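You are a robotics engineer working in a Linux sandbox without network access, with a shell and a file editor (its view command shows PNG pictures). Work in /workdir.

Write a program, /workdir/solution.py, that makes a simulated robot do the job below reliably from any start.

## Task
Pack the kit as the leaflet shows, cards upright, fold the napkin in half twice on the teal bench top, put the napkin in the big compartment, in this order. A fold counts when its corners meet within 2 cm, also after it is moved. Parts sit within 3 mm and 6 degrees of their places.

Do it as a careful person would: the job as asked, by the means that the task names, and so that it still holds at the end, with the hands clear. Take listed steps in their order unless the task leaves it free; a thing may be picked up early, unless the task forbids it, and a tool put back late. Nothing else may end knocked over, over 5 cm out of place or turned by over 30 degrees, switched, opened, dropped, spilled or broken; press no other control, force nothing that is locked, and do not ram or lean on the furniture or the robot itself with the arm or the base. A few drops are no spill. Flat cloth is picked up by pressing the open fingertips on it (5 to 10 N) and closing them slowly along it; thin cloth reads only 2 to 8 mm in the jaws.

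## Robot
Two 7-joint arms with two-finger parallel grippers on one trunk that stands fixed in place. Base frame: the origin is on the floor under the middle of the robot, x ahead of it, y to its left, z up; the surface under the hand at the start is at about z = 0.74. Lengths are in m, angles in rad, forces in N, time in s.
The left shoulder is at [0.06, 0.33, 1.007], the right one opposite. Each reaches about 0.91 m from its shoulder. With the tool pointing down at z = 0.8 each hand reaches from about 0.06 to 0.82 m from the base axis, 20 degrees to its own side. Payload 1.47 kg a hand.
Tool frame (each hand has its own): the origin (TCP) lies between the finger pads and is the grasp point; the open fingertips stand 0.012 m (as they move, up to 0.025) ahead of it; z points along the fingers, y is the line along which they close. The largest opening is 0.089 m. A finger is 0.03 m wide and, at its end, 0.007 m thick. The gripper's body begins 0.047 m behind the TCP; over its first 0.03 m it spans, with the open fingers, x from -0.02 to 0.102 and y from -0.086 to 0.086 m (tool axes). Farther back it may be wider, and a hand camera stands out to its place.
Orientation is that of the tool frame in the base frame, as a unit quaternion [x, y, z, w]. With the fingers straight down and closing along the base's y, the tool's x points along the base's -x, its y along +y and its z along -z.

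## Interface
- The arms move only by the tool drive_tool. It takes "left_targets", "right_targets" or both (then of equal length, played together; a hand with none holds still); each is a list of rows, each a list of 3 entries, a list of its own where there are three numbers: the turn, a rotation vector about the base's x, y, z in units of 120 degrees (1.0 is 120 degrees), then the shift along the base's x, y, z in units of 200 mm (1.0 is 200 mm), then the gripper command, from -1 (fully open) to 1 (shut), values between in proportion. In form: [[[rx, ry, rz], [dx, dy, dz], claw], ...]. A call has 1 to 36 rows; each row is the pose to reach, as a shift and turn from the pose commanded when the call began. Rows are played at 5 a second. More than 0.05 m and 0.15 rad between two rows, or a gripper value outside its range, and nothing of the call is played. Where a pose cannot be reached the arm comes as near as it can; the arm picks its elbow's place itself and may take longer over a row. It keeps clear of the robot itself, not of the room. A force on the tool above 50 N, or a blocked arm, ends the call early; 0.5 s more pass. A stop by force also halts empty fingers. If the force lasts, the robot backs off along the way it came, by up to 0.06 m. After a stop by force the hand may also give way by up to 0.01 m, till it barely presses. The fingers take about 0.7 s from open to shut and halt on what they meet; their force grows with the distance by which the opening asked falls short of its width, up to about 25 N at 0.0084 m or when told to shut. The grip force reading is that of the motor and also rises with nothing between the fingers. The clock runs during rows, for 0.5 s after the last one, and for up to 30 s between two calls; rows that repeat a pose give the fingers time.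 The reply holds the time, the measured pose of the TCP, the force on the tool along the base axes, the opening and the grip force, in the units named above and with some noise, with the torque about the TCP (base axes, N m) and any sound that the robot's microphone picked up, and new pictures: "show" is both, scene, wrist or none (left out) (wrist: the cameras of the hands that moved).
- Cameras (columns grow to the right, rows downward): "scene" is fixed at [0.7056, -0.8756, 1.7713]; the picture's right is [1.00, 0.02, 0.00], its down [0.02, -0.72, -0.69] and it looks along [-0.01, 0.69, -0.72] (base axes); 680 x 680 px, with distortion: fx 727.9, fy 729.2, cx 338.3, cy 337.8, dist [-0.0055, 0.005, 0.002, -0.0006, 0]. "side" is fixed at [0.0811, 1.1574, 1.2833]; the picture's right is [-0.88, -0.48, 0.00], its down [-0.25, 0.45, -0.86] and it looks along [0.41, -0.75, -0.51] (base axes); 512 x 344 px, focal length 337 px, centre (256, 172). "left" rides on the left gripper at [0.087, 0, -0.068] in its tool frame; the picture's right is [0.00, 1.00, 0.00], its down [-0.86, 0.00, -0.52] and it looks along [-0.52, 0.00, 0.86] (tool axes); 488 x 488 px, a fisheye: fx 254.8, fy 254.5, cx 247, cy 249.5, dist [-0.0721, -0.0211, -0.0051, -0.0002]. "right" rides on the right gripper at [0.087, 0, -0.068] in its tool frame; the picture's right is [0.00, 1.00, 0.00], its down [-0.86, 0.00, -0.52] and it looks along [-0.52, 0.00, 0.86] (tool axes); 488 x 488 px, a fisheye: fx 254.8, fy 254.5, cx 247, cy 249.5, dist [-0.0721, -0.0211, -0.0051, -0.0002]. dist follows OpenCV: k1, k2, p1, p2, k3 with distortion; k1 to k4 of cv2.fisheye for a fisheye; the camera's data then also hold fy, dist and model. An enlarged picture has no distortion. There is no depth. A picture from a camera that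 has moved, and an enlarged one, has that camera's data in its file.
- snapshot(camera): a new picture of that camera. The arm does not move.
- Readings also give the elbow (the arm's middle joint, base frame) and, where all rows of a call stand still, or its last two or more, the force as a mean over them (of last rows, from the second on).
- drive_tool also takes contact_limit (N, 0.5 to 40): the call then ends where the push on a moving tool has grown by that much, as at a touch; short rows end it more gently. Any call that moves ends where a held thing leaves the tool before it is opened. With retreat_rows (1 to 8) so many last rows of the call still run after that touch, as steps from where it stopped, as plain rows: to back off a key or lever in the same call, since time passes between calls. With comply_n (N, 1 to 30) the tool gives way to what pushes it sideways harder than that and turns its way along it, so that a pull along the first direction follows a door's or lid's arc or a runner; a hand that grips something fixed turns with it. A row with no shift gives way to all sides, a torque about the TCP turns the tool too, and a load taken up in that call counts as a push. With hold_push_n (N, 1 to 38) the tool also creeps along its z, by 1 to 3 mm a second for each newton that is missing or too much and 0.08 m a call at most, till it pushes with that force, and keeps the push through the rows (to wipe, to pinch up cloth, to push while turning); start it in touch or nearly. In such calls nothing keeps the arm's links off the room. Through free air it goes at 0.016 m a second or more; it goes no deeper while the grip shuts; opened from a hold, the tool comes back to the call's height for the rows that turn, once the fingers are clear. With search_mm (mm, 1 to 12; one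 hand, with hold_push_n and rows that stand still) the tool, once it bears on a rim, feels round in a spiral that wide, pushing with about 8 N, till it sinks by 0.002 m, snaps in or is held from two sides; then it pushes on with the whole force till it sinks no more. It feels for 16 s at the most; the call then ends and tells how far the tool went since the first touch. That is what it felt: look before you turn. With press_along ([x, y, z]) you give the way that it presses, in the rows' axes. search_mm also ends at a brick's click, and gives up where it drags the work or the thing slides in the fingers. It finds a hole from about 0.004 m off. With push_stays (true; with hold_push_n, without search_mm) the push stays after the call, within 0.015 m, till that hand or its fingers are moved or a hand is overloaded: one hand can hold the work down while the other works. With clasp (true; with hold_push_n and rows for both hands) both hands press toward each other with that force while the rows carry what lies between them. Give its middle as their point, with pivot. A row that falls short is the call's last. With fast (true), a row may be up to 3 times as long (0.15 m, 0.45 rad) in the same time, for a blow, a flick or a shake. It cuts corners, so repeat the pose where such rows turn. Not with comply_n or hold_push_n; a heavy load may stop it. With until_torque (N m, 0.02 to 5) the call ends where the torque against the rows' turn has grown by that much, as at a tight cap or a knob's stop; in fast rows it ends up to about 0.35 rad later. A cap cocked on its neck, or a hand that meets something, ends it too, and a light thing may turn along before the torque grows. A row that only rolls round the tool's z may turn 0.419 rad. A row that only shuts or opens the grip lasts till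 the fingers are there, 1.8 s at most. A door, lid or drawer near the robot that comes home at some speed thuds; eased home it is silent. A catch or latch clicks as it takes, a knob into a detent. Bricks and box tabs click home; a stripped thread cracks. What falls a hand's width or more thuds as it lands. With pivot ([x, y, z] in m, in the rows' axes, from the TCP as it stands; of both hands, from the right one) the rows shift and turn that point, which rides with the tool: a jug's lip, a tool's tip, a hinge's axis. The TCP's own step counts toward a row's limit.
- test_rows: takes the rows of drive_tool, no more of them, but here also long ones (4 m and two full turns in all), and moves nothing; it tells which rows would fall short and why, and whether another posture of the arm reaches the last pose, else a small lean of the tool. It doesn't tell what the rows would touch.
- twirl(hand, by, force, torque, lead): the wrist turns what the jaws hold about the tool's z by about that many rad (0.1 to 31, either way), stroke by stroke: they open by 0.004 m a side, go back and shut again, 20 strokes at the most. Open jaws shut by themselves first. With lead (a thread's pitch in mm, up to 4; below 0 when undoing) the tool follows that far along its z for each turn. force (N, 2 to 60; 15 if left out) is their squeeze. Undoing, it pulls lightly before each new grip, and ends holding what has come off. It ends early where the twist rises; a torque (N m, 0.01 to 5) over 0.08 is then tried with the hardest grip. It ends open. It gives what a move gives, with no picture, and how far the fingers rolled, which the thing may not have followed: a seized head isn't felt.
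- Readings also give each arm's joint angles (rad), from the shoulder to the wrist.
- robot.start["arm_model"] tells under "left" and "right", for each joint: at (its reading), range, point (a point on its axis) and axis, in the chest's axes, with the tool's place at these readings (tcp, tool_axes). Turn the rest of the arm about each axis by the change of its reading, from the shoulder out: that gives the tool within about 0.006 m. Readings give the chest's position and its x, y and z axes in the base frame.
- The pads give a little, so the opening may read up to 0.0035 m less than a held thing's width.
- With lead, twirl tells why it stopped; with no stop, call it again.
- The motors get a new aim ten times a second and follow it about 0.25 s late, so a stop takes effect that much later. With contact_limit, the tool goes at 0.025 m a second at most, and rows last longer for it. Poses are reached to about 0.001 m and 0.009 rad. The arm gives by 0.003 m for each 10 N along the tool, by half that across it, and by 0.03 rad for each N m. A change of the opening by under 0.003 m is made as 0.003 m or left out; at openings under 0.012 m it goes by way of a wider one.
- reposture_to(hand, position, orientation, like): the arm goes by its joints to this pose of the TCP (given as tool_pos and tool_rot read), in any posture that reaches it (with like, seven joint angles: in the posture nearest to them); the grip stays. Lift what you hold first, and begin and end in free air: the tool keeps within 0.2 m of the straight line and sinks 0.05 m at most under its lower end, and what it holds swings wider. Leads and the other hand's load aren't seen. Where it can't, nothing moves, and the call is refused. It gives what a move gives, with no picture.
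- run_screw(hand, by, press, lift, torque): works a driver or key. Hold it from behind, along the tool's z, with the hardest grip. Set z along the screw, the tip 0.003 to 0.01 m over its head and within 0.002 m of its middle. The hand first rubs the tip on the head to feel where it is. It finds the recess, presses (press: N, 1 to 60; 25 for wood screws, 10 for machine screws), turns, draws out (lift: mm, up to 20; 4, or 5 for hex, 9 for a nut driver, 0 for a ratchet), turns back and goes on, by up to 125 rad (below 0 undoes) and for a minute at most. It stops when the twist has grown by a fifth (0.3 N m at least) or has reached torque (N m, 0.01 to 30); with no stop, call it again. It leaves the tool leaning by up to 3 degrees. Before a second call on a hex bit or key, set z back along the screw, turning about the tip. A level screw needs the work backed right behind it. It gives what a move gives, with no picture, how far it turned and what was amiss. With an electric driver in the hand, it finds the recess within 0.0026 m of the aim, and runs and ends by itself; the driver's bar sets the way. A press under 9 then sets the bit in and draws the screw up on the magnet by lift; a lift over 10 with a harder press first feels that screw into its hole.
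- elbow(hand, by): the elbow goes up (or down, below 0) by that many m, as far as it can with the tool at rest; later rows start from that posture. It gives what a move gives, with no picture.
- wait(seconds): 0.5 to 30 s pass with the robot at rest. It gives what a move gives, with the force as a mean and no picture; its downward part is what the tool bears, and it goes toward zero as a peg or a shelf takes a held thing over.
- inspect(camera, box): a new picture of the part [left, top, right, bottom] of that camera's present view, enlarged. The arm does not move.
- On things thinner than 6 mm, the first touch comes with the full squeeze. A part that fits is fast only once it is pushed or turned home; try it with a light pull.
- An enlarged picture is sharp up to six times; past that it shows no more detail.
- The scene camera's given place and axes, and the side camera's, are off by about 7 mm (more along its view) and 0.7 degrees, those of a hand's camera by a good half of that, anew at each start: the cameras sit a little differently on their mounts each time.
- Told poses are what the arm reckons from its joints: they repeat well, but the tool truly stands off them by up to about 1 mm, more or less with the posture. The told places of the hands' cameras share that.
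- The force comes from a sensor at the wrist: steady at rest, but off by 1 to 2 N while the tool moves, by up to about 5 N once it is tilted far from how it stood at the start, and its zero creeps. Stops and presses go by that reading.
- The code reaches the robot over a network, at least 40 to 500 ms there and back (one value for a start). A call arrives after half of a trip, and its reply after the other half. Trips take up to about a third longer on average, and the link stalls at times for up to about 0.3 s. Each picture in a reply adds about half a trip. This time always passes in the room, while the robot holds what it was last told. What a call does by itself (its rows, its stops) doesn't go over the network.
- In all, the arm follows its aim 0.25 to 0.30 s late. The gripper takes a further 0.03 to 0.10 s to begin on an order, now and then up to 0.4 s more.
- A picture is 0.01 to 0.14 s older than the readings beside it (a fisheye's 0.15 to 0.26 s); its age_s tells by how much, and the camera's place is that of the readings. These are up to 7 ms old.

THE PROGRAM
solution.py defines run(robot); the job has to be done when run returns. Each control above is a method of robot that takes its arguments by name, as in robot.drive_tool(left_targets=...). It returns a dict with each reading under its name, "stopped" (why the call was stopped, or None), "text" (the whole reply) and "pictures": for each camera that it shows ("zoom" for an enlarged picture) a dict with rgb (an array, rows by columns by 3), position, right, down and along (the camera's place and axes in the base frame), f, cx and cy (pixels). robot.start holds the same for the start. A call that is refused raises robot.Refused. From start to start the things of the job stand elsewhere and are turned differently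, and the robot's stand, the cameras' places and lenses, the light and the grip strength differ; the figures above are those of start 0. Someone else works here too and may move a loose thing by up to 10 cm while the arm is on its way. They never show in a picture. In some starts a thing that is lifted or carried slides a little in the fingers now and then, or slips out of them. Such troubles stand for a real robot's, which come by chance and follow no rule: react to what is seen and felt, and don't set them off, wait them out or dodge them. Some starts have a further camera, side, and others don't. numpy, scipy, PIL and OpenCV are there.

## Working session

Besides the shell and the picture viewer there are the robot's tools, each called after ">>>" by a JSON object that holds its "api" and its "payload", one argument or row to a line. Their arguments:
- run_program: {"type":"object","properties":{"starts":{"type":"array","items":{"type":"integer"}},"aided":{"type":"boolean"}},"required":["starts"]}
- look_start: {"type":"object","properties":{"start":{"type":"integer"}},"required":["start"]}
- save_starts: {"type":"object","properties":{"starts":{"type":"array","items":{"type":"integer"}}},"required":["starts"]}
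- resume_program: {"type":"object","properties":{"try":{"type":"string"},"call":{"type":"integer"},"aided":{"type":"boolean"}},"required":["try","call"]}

Start 0 reads:
clock: 0.0
left_tool_pos: [0.483, 0.2813, 1.0037]
left_tool_rot: [-0.001, 1.0, 0.0, 0.0]
left_contact_force: [0.0, 0.0, 0.0]
left_wrist_torque: [0.0, 0.0, 0.0]
left_gripper_width: 0.0887
left_finger_force: 0.0
left_joint angles: [1.356, -0.407, -1.084, 2.1, -0.377, 1.262, -2.712]
left_elbow: [0.085, 0.4309, 1.2859]
right_tool_pos: [0.4727, -0.6407, 1.0144]
right_tool_rot: [-0.001, 1.0, -0.001, -0.001]
right_contact_force: [0.0, 0.0, 0.0]
right_wrist_torque: [0.0, 0.0, 0.0]
right_gripper_width: 0.0887
right_finger_force: 0.0
right_joint angles: [-0.599, 0.131, -0.051, 1.745, 0.005, 1.265, 2.491]
right_elbow: [0.133, -0.3829, 1.291]
chest position: [-0.0, 0.0, 1.0071]
chest axes: [[1.0, 0.0004, 0.0], [-0.0004, 1.0, 0.0], [0.0, 0.0, 1.0]]
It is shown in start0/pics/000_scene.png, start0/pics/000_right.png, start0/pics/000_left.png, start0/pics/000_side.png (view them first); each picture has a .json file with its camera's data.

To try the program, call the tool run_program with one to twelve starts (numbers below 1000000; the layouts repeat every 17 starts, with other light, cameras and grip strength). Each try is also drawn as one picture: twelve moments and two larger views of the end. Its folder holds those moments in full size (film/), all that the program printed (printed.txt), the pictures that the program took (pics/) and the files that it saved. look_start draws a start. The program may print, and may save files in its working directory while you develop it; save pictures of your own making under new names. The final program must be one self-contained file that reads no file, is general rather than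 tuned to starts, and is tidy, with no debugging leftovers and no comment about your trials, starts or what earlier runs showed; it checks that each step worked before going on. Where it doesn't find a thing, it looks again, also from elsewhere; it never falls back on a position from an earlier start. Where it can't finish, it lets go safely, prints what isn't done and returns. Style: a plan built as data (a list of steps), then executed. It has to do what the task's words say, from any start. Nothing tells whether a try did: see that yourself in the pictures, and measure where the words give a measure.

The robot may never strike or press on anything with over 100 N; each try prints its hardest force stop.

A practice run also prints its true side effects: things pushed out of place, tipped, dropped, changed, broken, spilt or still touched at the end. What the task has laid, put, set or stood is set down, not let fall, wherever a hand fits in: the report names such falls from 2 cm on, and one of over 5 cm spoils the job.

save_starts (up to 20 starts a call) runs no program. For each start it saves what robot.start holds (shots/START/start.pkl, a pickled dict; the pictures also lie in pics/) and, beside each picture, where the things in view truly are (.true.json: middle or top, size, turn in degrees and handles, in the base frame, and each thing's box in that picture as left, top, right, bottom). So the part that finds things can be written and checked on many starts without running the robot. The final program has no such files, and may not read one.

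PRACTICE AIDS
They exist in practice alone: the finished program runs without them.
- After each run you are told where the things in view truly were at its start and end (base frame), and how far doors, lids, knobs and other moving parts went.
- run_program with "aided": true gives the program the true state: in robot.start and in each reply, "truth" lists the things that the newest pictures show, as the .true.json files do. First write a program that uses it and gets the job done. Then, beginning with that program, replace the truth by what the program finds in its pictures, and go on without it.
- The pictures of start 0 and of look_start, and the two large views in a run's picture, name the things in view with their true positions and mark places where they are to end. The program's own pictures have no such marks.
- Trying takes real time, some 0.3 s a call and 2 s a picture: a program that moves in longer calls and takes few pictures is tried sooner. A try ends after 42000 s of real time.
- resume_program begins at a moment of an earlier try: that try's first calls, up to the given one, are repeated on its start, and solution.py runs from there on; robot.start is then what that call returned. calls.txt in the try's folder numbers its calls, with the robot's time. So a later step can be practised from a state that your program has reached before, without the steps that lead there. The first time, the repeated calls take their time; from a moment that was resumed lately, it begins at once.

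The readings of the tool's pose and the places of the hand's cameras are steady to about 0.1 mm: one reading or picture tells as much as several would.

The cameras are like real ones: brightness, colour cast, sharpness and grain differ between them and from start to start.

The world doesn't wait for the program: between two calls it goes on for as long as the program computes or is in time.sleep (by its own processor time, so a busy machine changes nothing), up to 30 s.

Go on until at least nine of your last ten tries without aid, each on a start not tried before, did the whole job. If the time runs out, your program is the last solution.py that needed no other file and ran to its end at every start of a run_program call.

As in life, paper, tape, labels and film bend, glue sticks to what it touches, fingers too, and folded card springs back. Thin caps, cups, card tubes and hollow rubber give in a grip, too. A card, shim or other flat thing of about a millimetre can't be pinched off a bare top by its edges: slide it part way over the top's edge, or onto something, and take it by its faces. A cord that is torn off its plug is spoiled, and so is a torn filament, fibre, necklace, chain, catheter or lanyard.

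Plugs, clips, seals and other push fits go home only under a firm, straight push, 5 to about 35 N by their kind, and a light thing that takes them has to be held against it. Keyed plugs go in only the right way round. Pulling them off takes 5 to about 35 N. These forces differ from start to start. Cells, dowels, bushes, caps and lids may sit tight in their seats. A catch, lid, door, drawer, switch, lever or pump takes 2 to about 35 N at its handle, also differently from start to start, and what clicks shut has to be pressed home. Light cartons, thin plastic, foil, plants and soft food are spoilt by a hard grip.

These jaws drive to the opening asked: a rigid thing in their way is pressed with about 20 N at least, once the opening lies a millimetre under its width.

```bash
cd /workdir; ls -laR . | head -50; for f in start0/pics/*.json; do echo $f; cat $f; echo; done; nproc; free -g; python3 -c "import cv2, scipy, numpy; print(cv2.__version__, scipy.__version__, numpy.__version__)"
```

```text
.:
total 16
drwxr-xr-x  4 agent agent 4096 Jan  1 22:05 .
drwxr-xr-x 22 root  root  4096 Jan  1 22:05 ..
drwxr-xr-x  2 agent agent 4096 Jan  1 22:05 pics
drwxr-xr-x  3 agent agent 4096 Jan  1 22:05 start0

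./pics:
total 8
drwxr-xr-x 2 agent agent 4096 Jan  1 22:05 .
drwxr-xr-x 4 agent agent 4096 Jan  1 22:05 ..

./start0:
total 12
drwxr-xr-x 3 agent agent 4096 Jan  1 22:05 .
drwxr-xr-x 4 agent agent 4096 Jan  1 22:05 ..
drwxr-xr-x 2 agent agent 4096 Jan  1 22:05 pics

./start0/pics:
total 1488
drwxr-xr-x 2 agent agent   4096 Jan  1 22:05 .
drwxr-xr-x 3 agent agent   4096 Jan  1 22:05 ..
-rw-r--r-- 1 agent agent    273 Jan  1  1970 000_left.json
-rw-r--r-- 1 agent agent 317718 Jan  1  1970 000_left.png
-rw-r--r-- 1 agent agent    275 Jan  1  1970 000_right.json
-rw-r--r-- 1 agent agent 307922 Jan  1  1970 000_right.png
-rw-r--r-- 1 agent agent    275 Jan  1  1970 000_scene.json
-rw-r--r-- 1 agent agent 586184 Jan  1  1970 000_scene.png
-rw-r--r-- 1 agent agent    197 Jan  1  1970 000_side.json
-rw-r--r-- 1 agent agent 275760 Jan  1  1970 000_side.png
start0/pics/000_left.json
{"position": [0.3976, 0.2801, 1.0717], "right": [-0.0011, 1.0, 0.0005], "down": [0.8564, 0.0006, 0.5162], "along": [0.5162, 0.0009, -0.8564], "f": 254.8, "cx": 247.0, "cy": 249.5, "fy": 254.5, "dist": [-0.0721, -0.0211, -0.0051, -0.0002], "model": "fisheye", "age_s": 0.23}
start0/pics/000_right.json
{"position": [0.3866, -0.6411, 1.0828], "right": [-0.0019, 1.0, -0.0015], "down": [0.857, 0.0024, 0.5152], "along": [0.5152, -0.0002, -0.857], "f": 254.8, "cx": 247.0, "cy": 249.5, "fy": 254.5, "dist": [-0.0721, -0.0211, -0.0051, -0.0002], "model": "fisheye", "age_s": 0.183}
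start0/pics/000_scene.json
{"position": [0.7056, -0.8756, 1.7713], "right": [0.9998, 0.0211, 0.0], "down": [0.0153, -0.7226, -0.6911], "along": [-0.0146, 0.6909, -0.7228], "f": 727.9, "cx": 338.3, "cy": 337.8, "fy": 729.2, "dist": [-0.0055, 0.005, 0.002, -0.0006, 0], "model": "radial", "age_s": 0.043}
start0/pics/000_side.json
{"position": [0.0811, 1.1574, 1.2833], "right": [-0.8758, -0.4828, 0.0], "down": [-0.2467, 0.4475, -0.8596], "along": [0.415, -0.7528, -0.511], "f": 337.0, "cx": 256.0, "cy": 172.0, "age_s": 0.031}
2
               total        used        free      shared  buff/cache   available
Mem:               3           0           3           0           0           3
Swap:              0           0           0
4.12.0 1.16.1 2.3.5
```

View /workdir/start0/pics/000_scene.png

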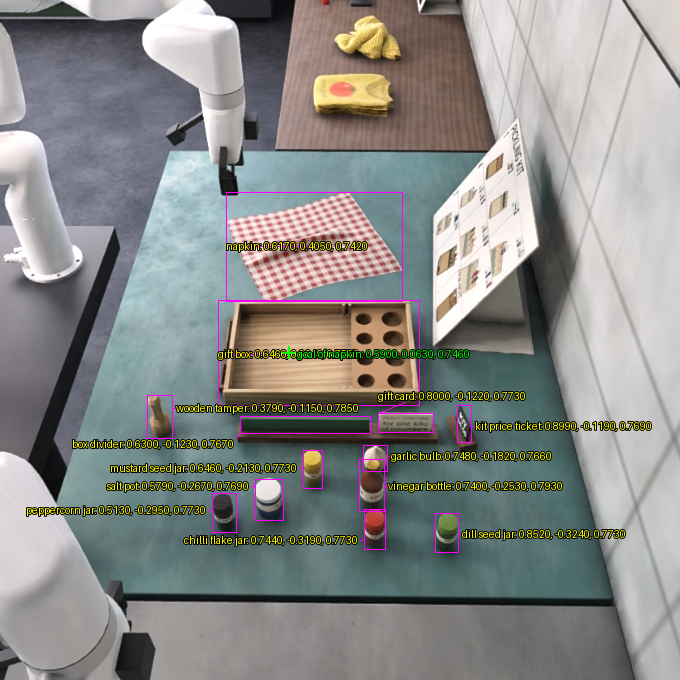

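View /workdir/start0/pics/000_right.png

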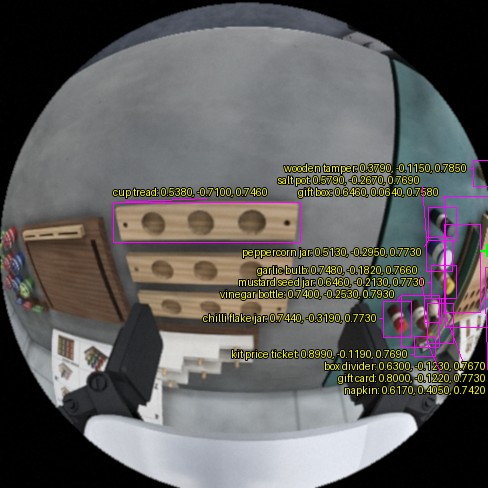

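View /workdir/start0/pics/000_left.png

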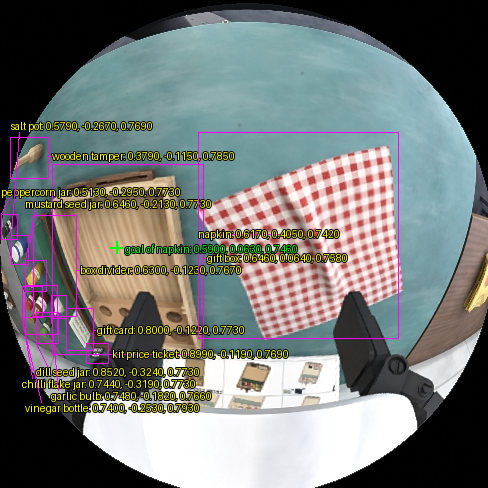

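View /workdir/start0/pics/000_side.png

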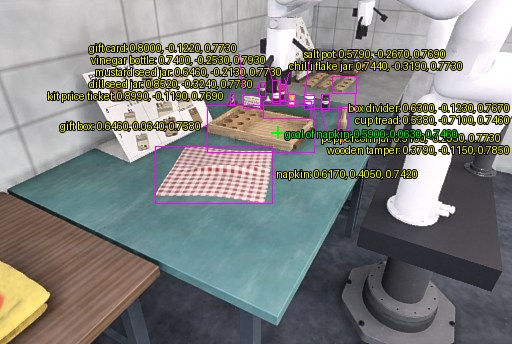

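>>> {"api": "save_starts", "payload": {
  "starts": [0,1,2,3,4,5,6,7,8,9,10,11,12,13,14,15,16]
}}

```text
shots/0: start.pkl, pics/000_scene.true.json, pics/000_right.true.json, pics/000_left.true.json, pics/000_side.true.json
shots/1: start.pkl, pics/000_scene.true.json, pics/000_right.true.json, pics/000_left.true.json, pics/000_side.true.json
shots/2: start.pkl, pics/000_scene.true.json, pics/000_right.true.json, pics/000_left.true.json, pics/000_side.true.json
shots/3: start.pkl, pics/000_scene.true.json, pics/000_right.true.json, pics/000_left.true.json, pics/000_side.true.json
shots/4: start.pkl, pics/000_scene.true.json, pics/000_right.true.json, pics/000_left.true.json, pics/000_side.true.json
shots/5: start.pkl, pics/000_scene.true.json, pics/000_right.true.json, pics/000_left.true.json, pics/000_side.true.json
shots/6: start.pkl, pics/000_scene.true.json, pics/000_right.true.json, pics/000_left.true.json, pics/000_side.true.json
shots/7: start.pkl, pics/000_scene.true.json, pics/000_right.true.json, pics/000_left.true.json, pics/000_side.true.json
shots/8: start.pkl, pics/000_scene.true.json, pics/000_right.true.json, pics/000_left.true.json, pics/000_side.true.json
shots/9: start.pkl, pics/000_scene.true.json, pics/000_right.true.json, pics/000_left.true.json, pics/000_side.true.json
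shots/10: start.pkl, pics/000_scene.true.json, pics/000_right.true.json, pics/000_left.true.json, pics/000_side.true.json
shots/11: start.pkl, pics/000_scene.true.json, pics/000_right.true.json, pics/000_left.true.json, pics/000_side.true.json
shots/12: start.pkl, pics/000_scene.true.json, pics/000_right.true.json, pics/000_left.true.json, pics/000_side.true.json
shots/13: start.pkl, pics/000_scene.true.json, pics/000_right.true.json, pics/000_left.true.json, pics/000_side.true.json
shots/14: start.pkl, pics/000_scene.true.json, pics/000_right.true.json, pics/000_left.true.json, pics/000_side.true.json
shots/15: start.pkl, pics/000_scene.true.json, pics/000_right.true.json, pics/000_left.true.json, pics/000_side.true.json
shots/16: start.pkl, pics/000_scene.true.json, pics/000_right.true.json, pics/000_left.true.json, pics/000_side.true.json
```

```bash
cd /workdir; ls -R shots/0; cat shots/0/pics/000_scene.true.json; echo; python3 -c "
import pickle
s=pickle.load(open('shots/0/start.pkl','rb'))
for k,v in s.items():
    if k=='pictures':
        for c,p in v.items(): print(c,{a:(b if a!='rgb' else b.shape) for a,b in p.items()})
    else: print(k,v)
"
```

```text
shots/0:
pics
start.pkl

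shots/0/pics:
000_left.json
000_left.png
000_left.true.json
000_right.json
000_right.png
000_right.true.json
000_scene.json
000_scene.png
000_scene.true.json
000_side.json
000_side.png
000_side.true.json
{"time_s": 0.0, "things": [{"name": "gift box", "centre": [0.646, 0.064, 0.758], "size": [0.236, 0.36, 0.036], "yaw": -89.0, "tilt": 0, "foot_top_z": [0.74, 0.776], "box": [218, 300, 419, 405]}, {"name": "dill seed jar", "centre": [0.852, -0.324, 0.773], "size": [0.03, 0.03, 0.066], "yaw": 113.0, "tilt": 0, "foot_top_z": [0.74, 0.806], "box": [435, 513, 458, 552]}, {"name": "mustard seed jar", "centre": [0.646, -0.213, 0.773], "size": [0.03, 0.03, 0.066], "yaw": -30.0, "tilt": 0, "foot_top_z": [0.74, 0.806], "box": [303, 450, 322, 488]}, {"name": "chilli flake jar", "centre": [0.744, -0.319, 0.773], "size": [0.03, 0.03, 0.066], "yaw": -59.0, "tilt": 0, "foot_top_z": [0.74, 0.806], "box": [364, 509, 385, 549]}, {"name": "peppercorn jar", "centre": [0.513, -0.295, 0.773], "size": [0.03, 0.03, 0.066], "yaw": 111.0, "tilt": 0, "foot_top_z": [0.74, 0.806], "box": [212, 493, 236, 532]}, {"name": "garlic bulb", "centre": [0.748, -0.182, 0.766], "size": [0.04, 0.038, 0.052], "yaw": 120.0, "tilt": 0, "foot_top_z": [0.74, 0.792], "box": [363, 445, 387, 471]}, {"name": "salt pot", "centre": [0.579, -0.267, 0.769], "size": [0.04, 0.04, 0.058], "yaw": -10.0, "tilt": 0, "foot_top_z": [0.74, 0.798], "box": [255, 479, 283, 520]}, {"name": "vinegar bottle", "centre": [0.74, -0.253, 0.793], "size": [0.036, 0.036, 0.107], "yaw": 151.0, "tilt": 0, "foot_top_z": [0.74, 0.847], "box": [359, 459, 384, 511]}, {"name": "wooden tamper", "centre": [0.379, -0.115, 0.785], "size": [0.033, 0.033, 0.09], "yaw": -33.0, "tilt": 0, "foot_top_z": [0.74, 0.83], "box": [147, 395, 172, 438]}, {"name": "box divider",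 "centre": [0.63, -0.123, 0.767], "size": [0.218, 0.006, 0.046], "yaw": 0.0, "tilt": 0, "foot_top_z": [0.744, 0.79], "box": [240, 416, 370, 433]}, {"name": "gift card", "centre": [0.8, -0.122, 0.773], "size": [0.09, 0.003, 0.058], "yaw": 0.0, "tilt": 1, "foot_top_z": [0.744, 0.802], "box": [378, 413, 433, 432]}, {"name": "kit price ticket", "centre": [0.899, -0.119, 0.769], "size": [0.048, 0.004, 0.05], "yaw": -76.0, "tilt": 0, "foot_top_z": [0.744, 0.794], "box": [457, 405, 471, 442]}, {"name": "napkin", "centre": [0.617, 0.405, 0.742], "corners": [[0.417, 0.49, 0.741], [0.532, 0.207, 0.741], [0.819, 0.317, 0.741], [0.699, 0.609, 0.741]], "top_z": 0.762, "own_corners": [[0.417, 0.49, 0.741], [0.532, 0.207, 0.741], [0.819, 0.317, 0.741], [0.699, 0.609, 0.741]], "lies_open": 0.93, "box": [226, 192, 402, 301]}, {"name": "teal bench top", "top": [0.663, 0.19, 0.74], "size": [1.18, 0.84], "yaw": -90.0}, {"name": "big compartment", "top": [0.59, 0.063, 0.746], "size": [0.216, 0.204], "yaw": -89.0}, {"name": "cup tread", "centre": [0.538, -0.71, 0.746], "size": [0.276, 0.054, 0.013], "yaw": -90.0, "tilt": 0, "foot_top_z": [0.74, 0.753]}]}
stopped None
text clock: 0.0
left_tool_pos: [0.483, 0.2813, 1.0037]
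left_tool_rot: [-0.001, 1.0, 0.0, 0.0]
left_contact_force: [0.0, 0.0, 0.0]
left_wrist_torque: [0.0, 0.0, 0.0]
left_gripper_width: 0.0887
left_finger_force: 0.0
left_joint angles: [1.356, -0.407, -1.084, 2.1, -0.377, 1.262, -2.712]
left_elbow: [0.085, 0.4309, 1.2859]
right_tool_pos: [0.4727, -0.6407, 1.0144]
right_tool_rot: [-0.001, 1.0, -0.001, -0.001]
right_contact_force: [0.0, 0.0, 0.0]
right_wrist_torque: [0.0, 0.0, 0.0]
right_gripper_width: 0.0887
right_finger_force: 0.0
right_joint angles: [-0.599, 0.131, -0.051, 1.745, 0.005, 1.265, 2.491]
right_elbow: [0.133, -0.3829, 1.291]
chest position: [-0.0, 0.0, 1.0071]
chest axes: [[1.0, 0.0004, 0.0], [-0.0004, 1.0, 0.0], [0.0, 0.0, 1.0]]
clock 0.0
left_tool_pos [0.483, 0.2813, 1.0037]
left_tool_rot [-0.001, 1.0, 0.0, 0.0]
left_contact_force [0.0, 0.0, 0.0]
left_wrist_torque [0.0, 0.0, 0.0]
left_gripper_width 0.0887
left_finger_force 0.0
left_joint angles [1.356, -0.407, -1.084, 2.1, -0.377, 1.262, -2.712]
left_elbow [0.085, 0.4309, 1.2859]
right_tool_pos [0.4727, -0.6407, 1.0144]
right_tool_rot [-0.001, 1.0, -0.001, -0.001]
right_contact_force [0.0, 0.0, 0.0]
right_wrist_torque [0.0, 0.0, 0.0]
right_gripper_width 0.0887
right_finger_force 0.0
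right_joint angles [-0.599, 0.131, -0.051, 1.745, 0.005, 1.265, 2.491]
right_elbow [0.133, -0.3829, 1.291]
chest position [-0.0, 0.0, 1.0071]
chest axes [[1.0, 0.0004, 0.0], [-0.0004, 1.0, 0.0], [0.0, 0.0, 1.0]]
scene {'position': array([ 0.7056, -0.8756,  1.7713]), 'right': array([0.9998, 0.0211, 0.    ]), 'down': array([ 0.0153, -0.7226, -0.6911]), 'along': array([-0.0146,  0.6909, -0.7228]), 'f': 727.9, 'cx': 338.3, 'cy': 337.8, 'fy': 729.2, 'dist': array([-0.0055,  0.005 ,  0.002 , -0.0006,  0.    ]), 'model': 'radial', 'age_s': 0.043, 'rgb': (680, 680, 3)}
right {'position': array([ 0.3866, -0.6411,  1.0828]), 'right': array([-0.0019,  1.    , -0.0015]), 'down': array([0.857 , 0.0024, 0.5152]), 'along': array([ 5.152e-01, -2.000e-04, -8.570e-01]), 'f': 254.8, 'cx': 247.0, 'cy': 249.5, 'fy': 254.5, 'dist': array([-0.0721, -0.0211, -0.0051, -0.0002]), 'model': 'fisheye', 'age_s': 0.183, 'rgb': (488, 488, 3)}
left {'position': array([0.3976, 0.2801, 1.0717]), 'right': array([-1.1e-03,  1.0e+00,  5.0e-04]), 'down': array([8.564e-01, 6.000e-04, 5.162e-01]), 'along': array([ 0.5162,  0.0009, -0.8564]), 'f': 254.8, 'cx': 247.0, 'cy': 249.5, 'fy': 254.5, 'dist': array([-0.0721, -0.0211, -0.0051, -0.0002]), 'model': 'fisheye', 'age_s': 0.23, 'rgb': (488, 488, 3)}
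side {'position': array([0.0811, 1.1574, 1.2833]), 'right': array([-0.8758, -0.4828,  0.    ]), 'down': array([-0.2467,  0.4475, -0.8596]), 'along': array([ 0.415 , -0.7528, -0.511 ]), 'f': 337.0, 'cx': 256.0, 'cy': 172.0, 'age_s': 0.031, 'rgb': (344, 512, 3)}
arm_model {'left': {'at': [1.35664, -0.40719, -1.08367, 2.09981, -0.37664, 1.2624, -2.71242], 'range': [[-3.05433, 3.05433], [-2.02458, 2.05949], [-3.05433, 3.05433], [-0.05236, 3.15905], [-3.05433, 3.05433], [-1.65806, 3.10669], [-3.05433, 3.05433]], 'point': [[0.06, 0.33, 0.0], [0.06, 0.33, 0.0], [0.0353, 0.4434, 0.269], [0.0855, 0.4312, 0.2788], [0.414, 0.3124, 0.2435], [0.414, 0.3124, 0.2435], [0.4832, 0.2809, 0.1466]], 'axis': [[0.0, 0.0, -1.0], [0.9772, 0.2125, 0.0], [0.0842, -0.3871, -0.9182], [0.285, 0.8923, -0.35], [-0.8668, 0.3959, 0.3034], [0.4156, 0.9096, 0.0005], [-0.0003, -0.0004, 1.0]], 'slides': [False, False, False, False, False, False, False], 'tcp': [0.4832, 0.281, -0.0032], 'tool_axes': [[-1.0, -0.0006, -0.0003], [-0.0006, 1.0, 0.0004], [0.0003, 0.0004, -1.0]]}, 'right': {'at': [-0.59812, 0.1316, -0.05009, 1.74585, 0.00454, 1.26449, 2.49058], 'range': [[-3.05433, 3.05433], [-2.02458, 2.05949], [-3.05433, 3.05433], [-0.05236, 3.15905], [-3.05433, 3.05433], [-1.65806, 3.10669], [-3.05433, 3.05433]], 'point': [[0.06, -0.33, 0.0], [0.06, -0.33, 0.0], [0.0918, -0.3516, 0.2905], [0.1332, -0.3831, 0.2836], [0.4121, -0.5944, 0.2542], [0.4121, -0.5944, 0.2542], [0.4725, -0.6405, 0.1572]], 'axis': [[0.0, 0.0, 1.0], [0.5632, 0.8264, 0.0], [0.1084, -0.0739, 0.9914], [0.6035, 0.7973, -0.0066], [0.759, -0.577, -0.3016], [0.6046, 0.7965, -0.0022], [-0.0014, -0.0017, -1.0]], 'slides': [False, False, False, False, False, False, False], 'tcp': [0.4723, -0.6408, 0.0074], 'tool_axes': [[-1.0, -0.0017, 0.0014], [-0.0017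, 1.0, -0.0017], [-0.0014, -0.0017, -1.0]]}}
```

```bash
cd /workdir; cat > tools_montage.py <<'E'
import cv2, numpy as np, sys
def montage(files, cols, out, scale=1.0, crop=None):
    ims=[cv2.imread(f) for f in files]
    if crop: ims=[i[crop[1]:crop[3],crop[0]:crop[2]] for i in ims]
    ims=[cv2.resize(i,None,fx=scale,fy=scale,interpolation=cv2.INTER_AREA if scale<1 else cv2.INTER_CUBIC) for i in ims]
    h=max(i.shape[0] for i in ims); w=max(i.shape[1] for i in ims)
    rows=(len(ims)+cols-1)//cols
    M=np.zeros((rows*h,cols*w,3),np.uint8)
    for k,i in enumerate(ims):
        M[k//cols*h:k//cols*h+i.shape[0],k%cols*w:k%cols*w+i.shape[1]]=i
    cv2.imwrite(out,M)
E
python3 -c "
from tools_montage import *
montage([f'shots/{i}/pics/000_scene.png' for i in range(0,9)],3,'/tmp/m1.png',0.8)
montage([f'shots/{i}/pics/000_scene.png' for i in range(9,17)],3,'/tmp/m2.png',0.8)
"
python3 - <<'E'
import json,pickle
for i in range(17):
    t=json.load(open(f'/workdir/shots/{i}/pics/000_scene.true.json'))
    s=pickle.load(open(f'/workdir/shots/{i}/start.pkl','rb'))
    print(i, s['left_tool_pos'], s['right_tool_pos'], s['chest position'], s['scene']['position'] if 'scene' in s else s['pictures']['scene']['position'], list(s['pictures'].keys()))
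    for th in t['things']:
        if th['name'] in('gift box','box divider','gift card','kit price ticket','teal bench top','big compartment'): print('    ',th['name'],th.get('centre',th.get('top')),th['size'],th['yaw'])
E
```

```text
0 [0.483, 0.2813, 1.0037] [0.4727, -0.6407, 1.0144] [-0.0, 0.0, 1.0071] [ 0.7056 -0.8756  1.7713] ['scene', 'right', 'left', 'side']
     gift box [0.646, 0.064, 0.758] [0.236, 0.36, 0.036] -89.0
     box divider [0.63, -0.123, 0.767] [0.218, 0.006, 0.046] 0.0
     gift card [0.8, -0.122, 0.773] [0.09, 0.003, 0.058] 0.0
     kit price ticket [0.899, -0.119, 0.769] [0.048, 0.004, 0.05] -76.0
     teal bench top [0.663, 0.19, 0.74] [1.18, 0.84] -90.0
     big compartment [0.59, 0.063, 0.746] [0.216, 0.204] -89.0
1 [0.4344, 0.1595, 1.0156] [0.4553, -0.6619, 0.9972] [-0.0001, 0.0001, 1.0072] [ 0.596  -0.8824  1.7997] ['scene', 'right', 'left', 'side']
     gift box [0.61, -0.001, 0.758] [0.236, 0.36, 0.036] -91.0
     box divider [0.639, -0.154, 0.767] [0.218, 0.006, 0.046] 0.0
     gift card [0.809, -0.154, 0.773] [0.09, 0.003, 0.058] 0.0
     kit price ticket [0.71, -0.23, 0.769] [0.048, 0.004, 0.05] -117.0
     teal bench top [0.613, 0.14, 0.74] [1.18, 0.84] -90.0
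     big compartment [0.554, -0.001, 0.746] [0.216, 0.204] -91.0
2 [0.3867, 0.254, 1.0904] [0.4807, -0.6295, 1.038] [0.0, -0.0, 1.0071] [0.2869 1.0444 1.6902] ['scene', 'right', 'left', 'side']
     gift box [0.568, 0.052, 0.758] [0.236, 0.36, 0.036] -92.0
     box divider [0.595, -0.109, 0.767] [0.218, 0.006, 0.046] -1.0
     gift card [0.765, -0.112, 0.773] [0.09, 0.003, 0.058] -1.0
     kit price ticket [0.794, -0.246, 0.769] [0.048, 0.004, 0.05] -89.0
     teal bench top [0.613, 0.19, 0.74] [1.18, 0.84] -90.0
     big compartment [0.512, 0.054, 0.746] [0.216, 0.204] -92.0
3 [0.4388, 0.1469, 1.0616] [0.5066, -0.2838, 0.9805] [0.0002, 0.0, 1.0069] [ 0.0924 -1.3358  2.2206] ['scene', 'right', 'left', 'side']
     gift box [0.51, -0.079, 0.758] [0.236, 0.36, 0.036] -89.0
     box divider [0.629, -0.26, 0.767] [0.218, 0.006, 0.046] 1.0
     gift card [0.799, -0.258, 0.773] [0.09, 0.003, 0.058] 1.0
     kit price ticket [0.759, -0.338, 0.769] [0.048, 0.004, 0.05] -105.0
     teal bench top [0.613, 0.04, 0.74] [1.18, 0.84] -90.0
     big compartment [0.454, -0.081, 0.746] [0.216, 0.204] -89.0
4 [0.3855, 0.0698, 1.0662] [0.3829, -0.2592, 1.0906] [0.0, -0.0, 1.007] [ 0.0387 -1.0749  1.8759] ['scene', 'right', 'left', 'side']
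     gift box [0.631, -0.161, 0.758] [0.236, 0.36, 0.036] -90.0
     box divider [0.576, -0.321, 0.767] [0.218, 0.006, 0.046] 1.0
     gift card [0.746, -0.319, 0.773] [0.09, 0.003, 0.058] 1.0
     kit price ticket [0.822, -0.39, 0.769] [0.048, 0.004, 0.05] -72.0
     teal bench top [0.613, -0.01, 0.74] [1.18, 0.84] -90.0
     big compartment [0.575, -0.161, 0.746] [0.216, 0.204] -90.0
5 [0.4202, 0.1936, 1.0379] [0.5079, -0.2307, 0.9842] [-0.0002, 0.0, 1.0069] [ 0.8053 -1.2942  2.2727] ['scene', 'right', 'left', 'side']
     gift box [0.574, -0.039, 0.758] [0.236, 0.36, 0.036] -84.0
     box divider [0.569, -0.213, 0.767] [0.218, 0.006, 0.046] 2.0
     gift card [0.739, -0.208, 0.773] [0.09, 0.003, 0.058] 2.0
     kit price ticket [0.818, -0.291, 0.769] [0.048, 0.004, 0.05] -69.0
     teal bench top [0.613, 0.09, 0.74] [1.18, 0.84] -90.0
     big compartment [0.518, -0.044, 0.746] [0.216, 0.204] -84.0
6 [0.3725, 0.1199, 1.0827] [0.4061, -0.2218, 1.0324] [-0.0001, -0.0001, 1.0068] [0.1942 1.2391 1.954 ] ['scene', 'right', 'left', 'side']
     gift box [0.583, -0.058, 0.758] [0.236, 0.36, 0.036] -88.0
     box divider [0.584, -0.217, 0.767] [0.218, 0.006, 0.046] 0.0
     gift card [0.754, -0.216, 0.773] [0.09, 0.003, 0.058] 0.0
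     kit price ticket [0.841, -0.297, 0.769] [0.048, 0.004, 0.05] -97.0
     teal bench top [0.613, 0.09, 0.74] [1.18, 0.84] -90.0
     big compartment [0.527, -0.06, 0.746] [0.216, 0.204] -88.0
7 [0.4436, 0.1328, 1.03] [0.3378, -0.6182, 1.0054] [-0.0001, 0.0, 1.007] [ 0.6906 -0.9376  1.6777] ['scene', 'right', 'left', 'side']
     gift box [0.615, -0.036, 0.758] [0.236, 0.36, 0.036] -93.0
     box divider [0.632, -0.208, 0.767] [0.218, 0.006, 0.046] -4.0
     gift card [0.802, -0.219, 0.773] [0.09, 0.003, 0.058] -4.0
     kit price ticket [0.739, -0.362, 0.769] [0.048, 0.004, 0.05] -92.0
     teal bench top [0.613, 0.09, 0.74] [1.18, 0.84] -90.0
     big compartment [0.559, -0.033, 0.746] [0.216, 0.204] -93.0
8 [0.4313, 0.1681, 0.9942] [0.4043, -0.2254, 1.0901] [0.0001, -0.0001, 1.007] [ 0.2101 -0.786   1.6788] ['scene', 'right', 'left', 'side']
     gift box [0.64, -0.07, 0.758] [0.236, 0.36, 0.036] -89.0
     box divider [0.522, -0.263, 0.767] [0.218, 0.006, 0.046] -5.0
     gift card [0.691, -0.277, 0.773] [0.09, 0.003, 0.058] -5.0
     kit price ticket [0.741, -0.407, 0.769] [0.048, 0.004, 0.05] -68.0
     teal bench top [0.613, 0.04, 0.74] [1.18, 0.84] -90.0
     big compartment [0.584, -0.071, 0.746] [0.216, 0.204] -89.0
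9 [0.4299, 0.1708, 1.0126] [0.3473, -0.6091, 1.0903] [0.0001, 0.0, 1.007] [ 0.678  -1.2009  1.8967] ['scene', 'right', 'left', 'side']
     gift box [0.628, -0.052, 0.758] [0.236, 0.36, 0.036] -91.0
     box divider [0.573, -0.215, 0.767] [0.218, 0.006, 0.046] 0.0
     gift card [0.743, -0.214, 0.773] [0.09, 0.003, 0.058] 0.0
     kit price ticket [0.861, -0.306, 0.769] [0.048, 0.004, 0.05] -97.0
     teal bench top [0.613, 0.09, 0.74] [1.18, 0.84] -90.0
     big compartment [0.572, -0.052, 0.746] [0.216, 0.204] -91.0
10 [0.408, 0.2178, 1.0904] [0.5687, -0.3135, 1.0005] [-0.0002, 0.0001, 1.007] [0.1801 0.891  2.1642] ['scene', 'right', 'left', 'side']
     gift box [0.581, -0.028, 0.758] [0.236, 0.36, 0.036] -92.0
     box divider [0.584, -0.208, 0.767] [0.218, 0.006, 0.046] 2.0
     gift card [0.754, -0.201, 0.773] [0.09, 0.003, 0.058] 2.0
     kit price ticket [0.703, -0.38, 0.769] [0.048, 0.004, 0.05] -73.0
     teal bench top [0.613, 0.09, 0.74] [1.18, 0.84] -90.0
     big compartment [0.526, -0.026, 0.746] [0.216, 0.204] -92.0
11 [0.4538, 0.0921, 1.0426] [0.3814, -0.2624, 1.0904] [0.0001, 0.0, 1.0069] [ 0.0751 -0.5721  1.8331] ['scene', 'right', 'left', 'side']
     gift box [0.576, -0.142, 0.758] [0.236, 0.36, 0.036] -85.0
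     box divider [0.55, -0.344, 0.767] [0.218, 0.006, 0.046] -1.0
     gift card [0.72, -0.345, 0.773] [0.09, 0.003, 0.058] -1.0
     kit price ticket [0.855, -0.428, 0.769] [0.048, 0.004, 0.05] -71.0
     teal bench top [0.613, -0.01, 0.74] [1.18, 0.84] -90.0
     big compartment [0.52, -0.147, 0.746] [0.216, 0.204] -85.0
12 [0.4607, 0.181, 1.0753] [0.4986, -0.2765, 1.0155] [0.0, 0.0002, 1.0071] [0.916  0.7382 1.8709] ['scene', 'right', 'left', 'side']
     gift box [0.631, -0.054, 0.758] [0.236, 0.36, 0.036] -89.0
     box divider [0.573, -0.215, 0.767] [0.218, 0.006, 0.046] 0.0
     gift card [0.743, -0.214, 0.773] [0.09, 0.003, 0.058] 0.0
     kit price ticket [0.845, -0.301, 0.769] [0.048, 0.004, 0.05] -64.0
     teal bench top [0.613, 0.09, 0.74] [1.18, 0.84] -90.0
     big compartment [0.575, -0.054, 0.746] [0.216, 0.204] -89.0
13 [0.378, 0.1032, 1.0613] [0.339, -0.6177, 0.9951] [0.0001, 0.0, 1.007] [ 0.0941 -0.7214  1.7441] ['scene', 'right', 'left', 'side']
     gift box [0.539, -0.045, 0.758] [0.236, 0.36, 0.036] -94.0
     box divider [0.546, -0.238, 0.767] [0.218, 0.006, 0.046] 6.0
     gift card [0.715, -0.22, 0.773] [0.09, 0.003, 0.058] 6.0
     kit price ticket [0.669, -0.351, 0.769] [0.048, 0.004, 0.05] -52.0
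     teal bench top [0.613, 0.09, 0.74] [1.18, 0.84] -90.0
     big compartment [0.483, -0.041, 0.746] [0.216, 0.204] -94.0
14 [0.4278, 0.1765, 1.0415] [0.457, -0.2236, 1.0047] [-0.0, -0.0001, 1.0071] [ 0.846  -0.7121  1.7693] ['scene', 'right', 'left', 'side']
     gift box [0.596, -0.058, 0.758] [0.236, 0.36, 0.036] -92.0
     box divider [0.573, -0.215, 0.767] [0.218, 0.006, 0.046] 0.0
     gift card [0.743, -0.214, 0.773] [0.09, 0.003, 0.058] 0.0
     kit price ticket [0.859, -0.208, 0.769] [0.048, 0.004, 0.05] -95.0
     teal bench top [0.613, 0.09, 0.74] [1.18, 0.84] -90.0
     big compartment [0.54, -0.056, 0.746] [0.216, 0.204] -92.0
15 [0.4439, 0.1294, 1.0432] [0.3684, -0.1337, 1.074] [0.0, -0.0001, 1.007] [ 0.0378 -0.6137  2.1837] ['scene', 'right', 'left', 'side']
     gift box [0.616, -0.059, 0.758] [0.236, 0.36, 0.036] -90.0
     box divider [0.544, -0.213, 0.767] [0.218, 0.006, 0.046] -1.0
     gift card [0.714, -0.215, 0.773] [0.09, 0.003, 0.058] -1.0
     kit price ticket [0.731, -0.381, 0.769] [0.048, 0.004, 0.05] -96.0
     teal bench top [0.613, 0.09, 0.74] [1.18, 0.84] -90.0
     big compartment [0.56, -0.058, 0.746] [0.216, 0.204] -90.0
16 [0.454, 0.0907, 1.0221] [0.3015, -0.6497, 1.0611] [0.0001, 0.0001, 1.0069] [ 0.6761 -1.1474  2.0033] ['scene', 'right', 'left', 'side']
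     gift box [0.621, -0.134, 0.758] [0.236, 0.36, 0.036] -94.0
     box divider [0.528, -0.31, 0.767] [0.218, 0.006, 0.046] 1.0
     gift card [0.698, -0.305, 0.773] [0.09, 0.003, 0.058] 1.0
     kit price ticket [0.743, -0.399, 0.769] [0.048, 0.004, 0.05] -82.0
     teal bench top [0.613, -0.01, 0.74] [1.18, 0.84] -90.0
     big compartment [0.565, -0.13, 0.746] [0.216, 0.204] -94.0
```

View /tmp/m1.png

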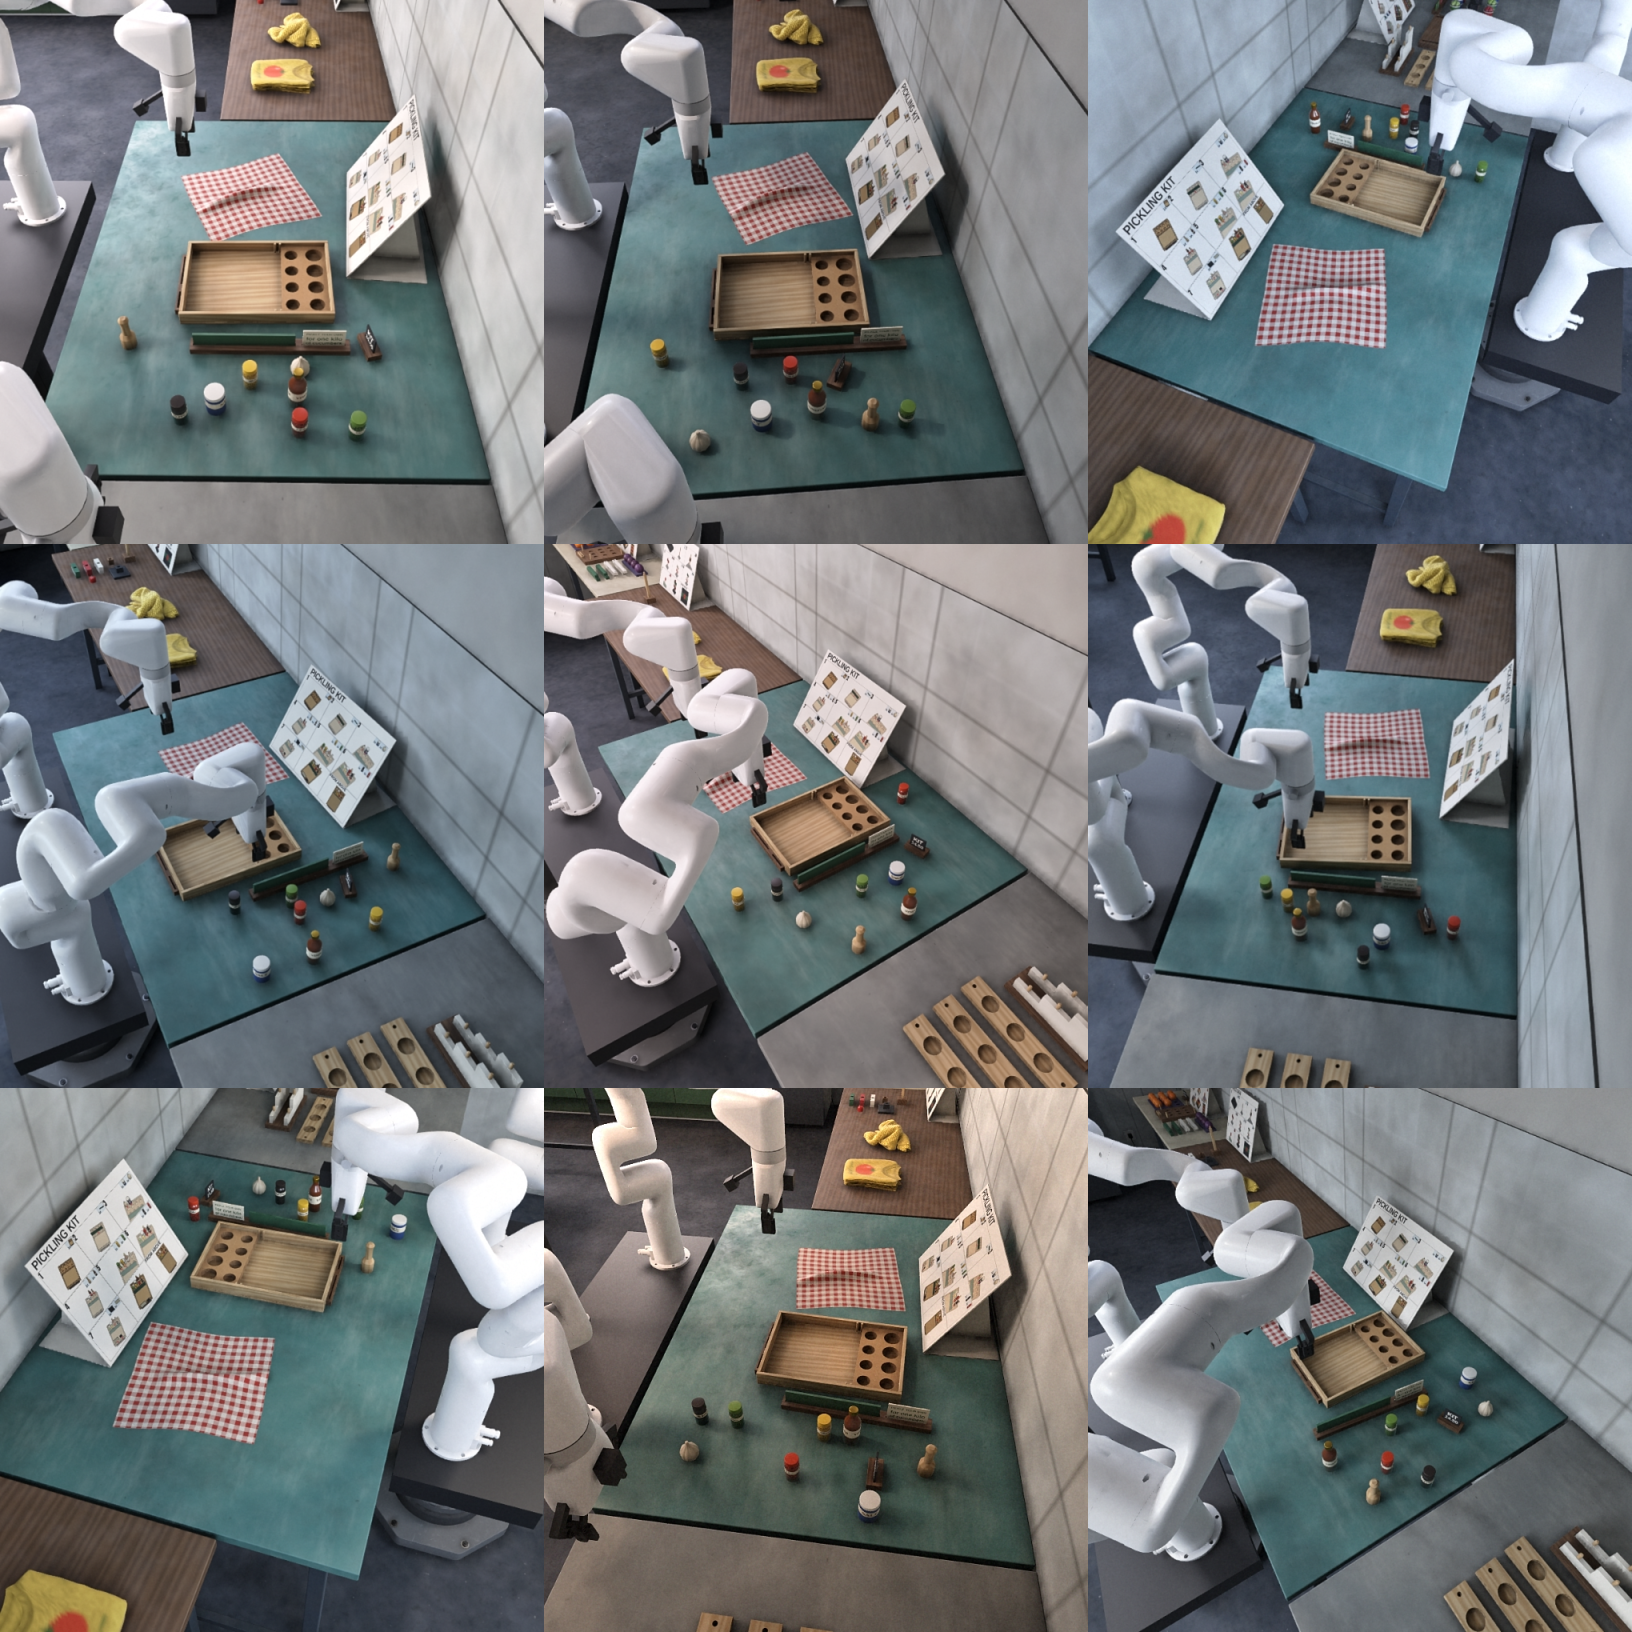

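```bash
cd /workdir; mkdir -p dev; cat > dev/base.py <<'E'
import numpy as np, cv2, pickle
from scipy.spatial.transform import Rotation as Rot

DOWN = np.array([[-1., 0, 0], [0, 1, 0], [0, 0, -1]])
def Rz(a): return Rot.from_rotvec([0, 0, a]).as_matrix()
def Ry(a): return Rot.from_rotvec([0, a, 0]).as_matrix()
def Rx(a): return Rot.from_rotvec([a, 0, 0]).as_matrix()

class Bot:
    def __init__(s, robot):
        s.r = robot; s.last = robot.start
        s.p = {h: np.array(robot.start[h + '_tool_pos'], float) for h in ('left', 'right')}
        s.R = {h: Rot.from_quat(robot.start[h + '_tool_rot']).as_matrix() for h in ('left', 'right')}
        s.g = {h: -1.0 for h in ('left', 'right')}
    def move(s, h, p=None, R=None, g=None, step=0.04, astep=0.13, hold=0, **kw):
        p0, R0 = s.p[h], s.R[h]
        p = p0 if p is None else np.array(p, float); R = R0 if R is None else R
        g = s.g[h] if g is None else g
        rv = Rot.from_matrix(R @ R0.T).as_rotvec()
        n = int(max(1, np.ceil(np.linalg.norm(p - p0) / step), np.ceil(np.linalg.norm(rv) / astep)))
        rows = [[list(rv * k / n / np.radians(120)), list((p - p0) * k / n / 0.2), g] for k in range(1, n + 1)]
        rows += [rows[-1]] * hold
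        r = s.r.drive_tool(**{h + '_targets': rows}, **kw)
        s.last = r; s.g[h] = g
        s.p[h], s.R[h] = p, R
        if r['stopped']:
            print('stopped', r['stopped'])
            s.p[h] = np.array(r[h + '_tool_pos']); s.R[h] = Rot.from_quat(r[h + '_tool_rot']).as_matrix()
        return r
E
cat > dev/e1.py <<'E'
def run(robot):
    b = Bot(robot)
    r = b.move('left', [0.62, 0.30, 1.02], Ry(-0.55) @ DOWN, show='wrist')
    print(r['text'])
    for box in ([100,60,400,360],[120,80,260,220],[240,80,380,220],[120,200,260,340],[240,200,380,340]):
        z = robot.inspect(camera='left', box=box)
        print(z['text']); print({k:(v if k!='rgb' else v.shape) for k,v in z['pictures']['zoom'].items()})
    r = b.move('left', [0.62, 0.10, 1.00], DOWN, show='wrist')
    z = robot.inspect(camera='left', box=[100,60,400,360])
    r = b.move('right', [0.62, -0.25, 1.00], DOWN, show='wrist')
    z = robot.inspect(camera='right', box=[100,60,400,360])
E
cat dev/base.py dev/e1.py > solution.py
```

```text
(no output)
```

>>> {"api": "run_program", "payload": {
  "starts": [0],
  "aided": true
}}

```text
start 0: the program ran to its end; ended at 9 s after 10 calls; force stops 0; side effects: none; picture: runs/002_start0/film.png
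truly, at the start (base frame, m): gift box middle [0.646, 0.064, 0.758], turned -89.0 degrees; dill seed jar middle [0.852, -0.324, 0.773], turned 113.0 degrees; mustard seed jar middle [0.646, -0.213, 0.773], turned -30.0 degrees; chilli flake jar middle [0.744, -0.319, 0.773], turned -59.0 degrees; peppercorn jar middle [0.513, -0.295, 0.773], turned 111.0 degrees; garlic bulb middle [0.748, -0.182, 0.766], turned 120.0 degrees; salt pot middle [0.579, -0.267, 0.769], turned -10.0 degrees; vinegar bottle middle [0.74, -0.253, 0.793], turned 151.0 degrees; wooden tamper middle [0.379, -0.115, 0.785], turned -33.0 degrees; box divider middle [0.63, -0.123, 0.767], turned 0.0 degrees; gift card middle [0.8, -0.122, 0.773], turned 0.0 degrees; kit price ticket middle [0.899, -0.119, 0.769], turned -76.0 degrees; napkin middle [0.617, 0.405, 0.742], its own corners [[0.417, 0.49, 0.741], [0.532, 0.207, 0.741], [0.819, 0.317, 0.741], [0.699, 0.609, 0.741]], 93% lying open; teal bench top top [0.663, 0.19, 0.74], turned -90.0 degrees; big compartment top [0.59, 0.063, 0.746], turned -89.0 degrees; cup tread middle [0.538, -0.71, 0.746], turned -90.0 degrees
truly, at the end (base frame, m): gift box middle [0.646, 0.064, 0.758], turned -89.0 degrees; dill seed jar middle [0.852, -0.324, 0.773], turned 113.0 degrees; mustard seed jar middle [0.646, -0.213, 0.773], turned -30.0 degrees; chilli flake jar middle [0.744, -0.319, 0.773], turned -59.0 degrees; peppercorn jar middle [0.513, -0.295, 0.773], turned 111.0 degrees; garlic bulb middle [0.748, -0.182, 0.766], turned 120.0 degrees; salt pot middle [0.579, -0.267, 0.769], turned -10.0 degrees; vinegar bottle middle [0.74, -0.253, 0.793], turned 151.0 degrees; wooden tamper middle [0.379, -0.115, 0.785], turned -33.0 degrees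; box divider middle [0.63, -0.123, 0.767], turned 0.0 degrees; gift card middle [0.8, -0.122, 0.773], turned 0.0 degrees; kit price ticket middle [0.899, -0.119, 0.769], turned -76.0 degrees; napkin middle [0.617, 0.405, 0.742], its own corners [[0.417, 0.49, 0.741], [0.532, 0.207, 0.741], [0.819, 0.317, 0.741], [0.699, 0.609, 0.741]], 93% lying open; teal bench top top [0.663, 0.19, 0.74], turned -90.0 degrees; big compartment top [0.59, 0.063, 0.746], turned -89.0 degrees; divider rack middle [0.685, -0.123, 0.748], turned 0.0 degrees
clock: 1.7
left_tool_pos: [0.6204, 0.3004, 1.0199]
left_tool_rot: [-0.001, 0.963, 0.003, 0.269]
left_contact_force: [0.2, -0.1, -0.2]
left_wrist_torque: [0.02, -0.03, 0.01]
left_gripper_width: 0.0887
left_finger_force: 0.1
left_joint angles: [1.421, -0.232, -1.312, 2.149, -0.508, 0.552, -2.717]
left_elbow: [0.102, 0.3919, 1.2949]
right_tool_pos: [0.4726, -0.6406, 1.0144]
right_tool_rot: [-0.001, 1.0, -0.001, -0.001]
right_contact_force: [0.1, 0.1, -0.1]
right_wrist_torque: [-0.01, 0.02, -0.01]
right_gripper_width: 0.0887
right_finger_force: 0.0
right_joint angles: [-0.597, 0.131, -0.051, 1.745, 0.005, 1.264, 2.491]
right_elbow: [0.133, -0.3829, 1.291]
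left joints allow a turn about the tool's z of: [0.698, -5.934]
chest position: [-0.0, 0.0, 1.0071]
chest axes: [[1.0, 0.0, 0.0], [0.0, 1.0, 0.0], [0.0, 0.0, 1.0]]
0.82 times; it has an f, cx and cy of its own
{'position': array([0.5119, 0.2985, 1.0335]), 'right': array([-0.0022,  1.    ,  0.004 ]), 'down': array([ 0.4639, -0.0025,  0.8859]), 'along': array([ 0.8859,  0.0038, -0.4639]), 'f': 209.7, 'cx': 232.9, 'cy': 340.8, 'age_s': 0.237, 'rgb': (488, 488, 3)}
2.15 times; it has an f, cx and cy of its own
{'position': array([0.5119, 0.2983, 1.0335]), 'right': array([-0.0024,  1.    ,  0.0042]), 'down': array([ 0.4632, -0.0026,  0.8862]), 'along': array([ 0.8862,  0.004 , -0.4632]), 'f': 548.1, 'cx': 432.9, 'cy': 551.7, 'age_s': 0.247, 'rgb': (488, 488, 3)}
2.09 times; it has an f, cx and cy of its own
{'position': array([0.512 , 0.2982, 1.0335]), 'right': array([-0.0024,  1.    ,  0.0043]), 'down': array([ 0.463 , -0.0028,  0.8863]), 'along': array([ 0.8863,  0.0041, -0.463 ]), 'f': 533.4, 'cx': 37.4, 'cy': 550.0, 'age_s': 0.227, 'rgb': (488, 488, 3)}
2.94 times; it has an f, cx and cy of its own
{'position': array([0.5119, 0.2982, 1.0334]), 'right': array([-0.0023,  1.    ,  0.0044]), 'down': array([ 0.463 , -0.0029,  0.8863]), 'along': array([ 0.8863,  0.0041, -0.463 ]), 'f': 749.0, 'cx': 447.3, 'cy': 167.4, 'age_s': 0.241, 'rgb': (488, 488, 3)}
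2.89 times; it has an f, cx and cy of its own
{'position': array([0.5119, 0.2982, 1.0334]), 'right': array([-0.0023,  1.    ,  0.0044]), 'down': array([ 0.463 , -0.0028,  0.8863]), 'along': array([ 0.8864,  0.004 , -0.4629]), 'f': 735.8, 'cx': 21.2, 'cy': 167.5, 'age_s': 0.221, 'rgb': (488, 488, 3)}
```

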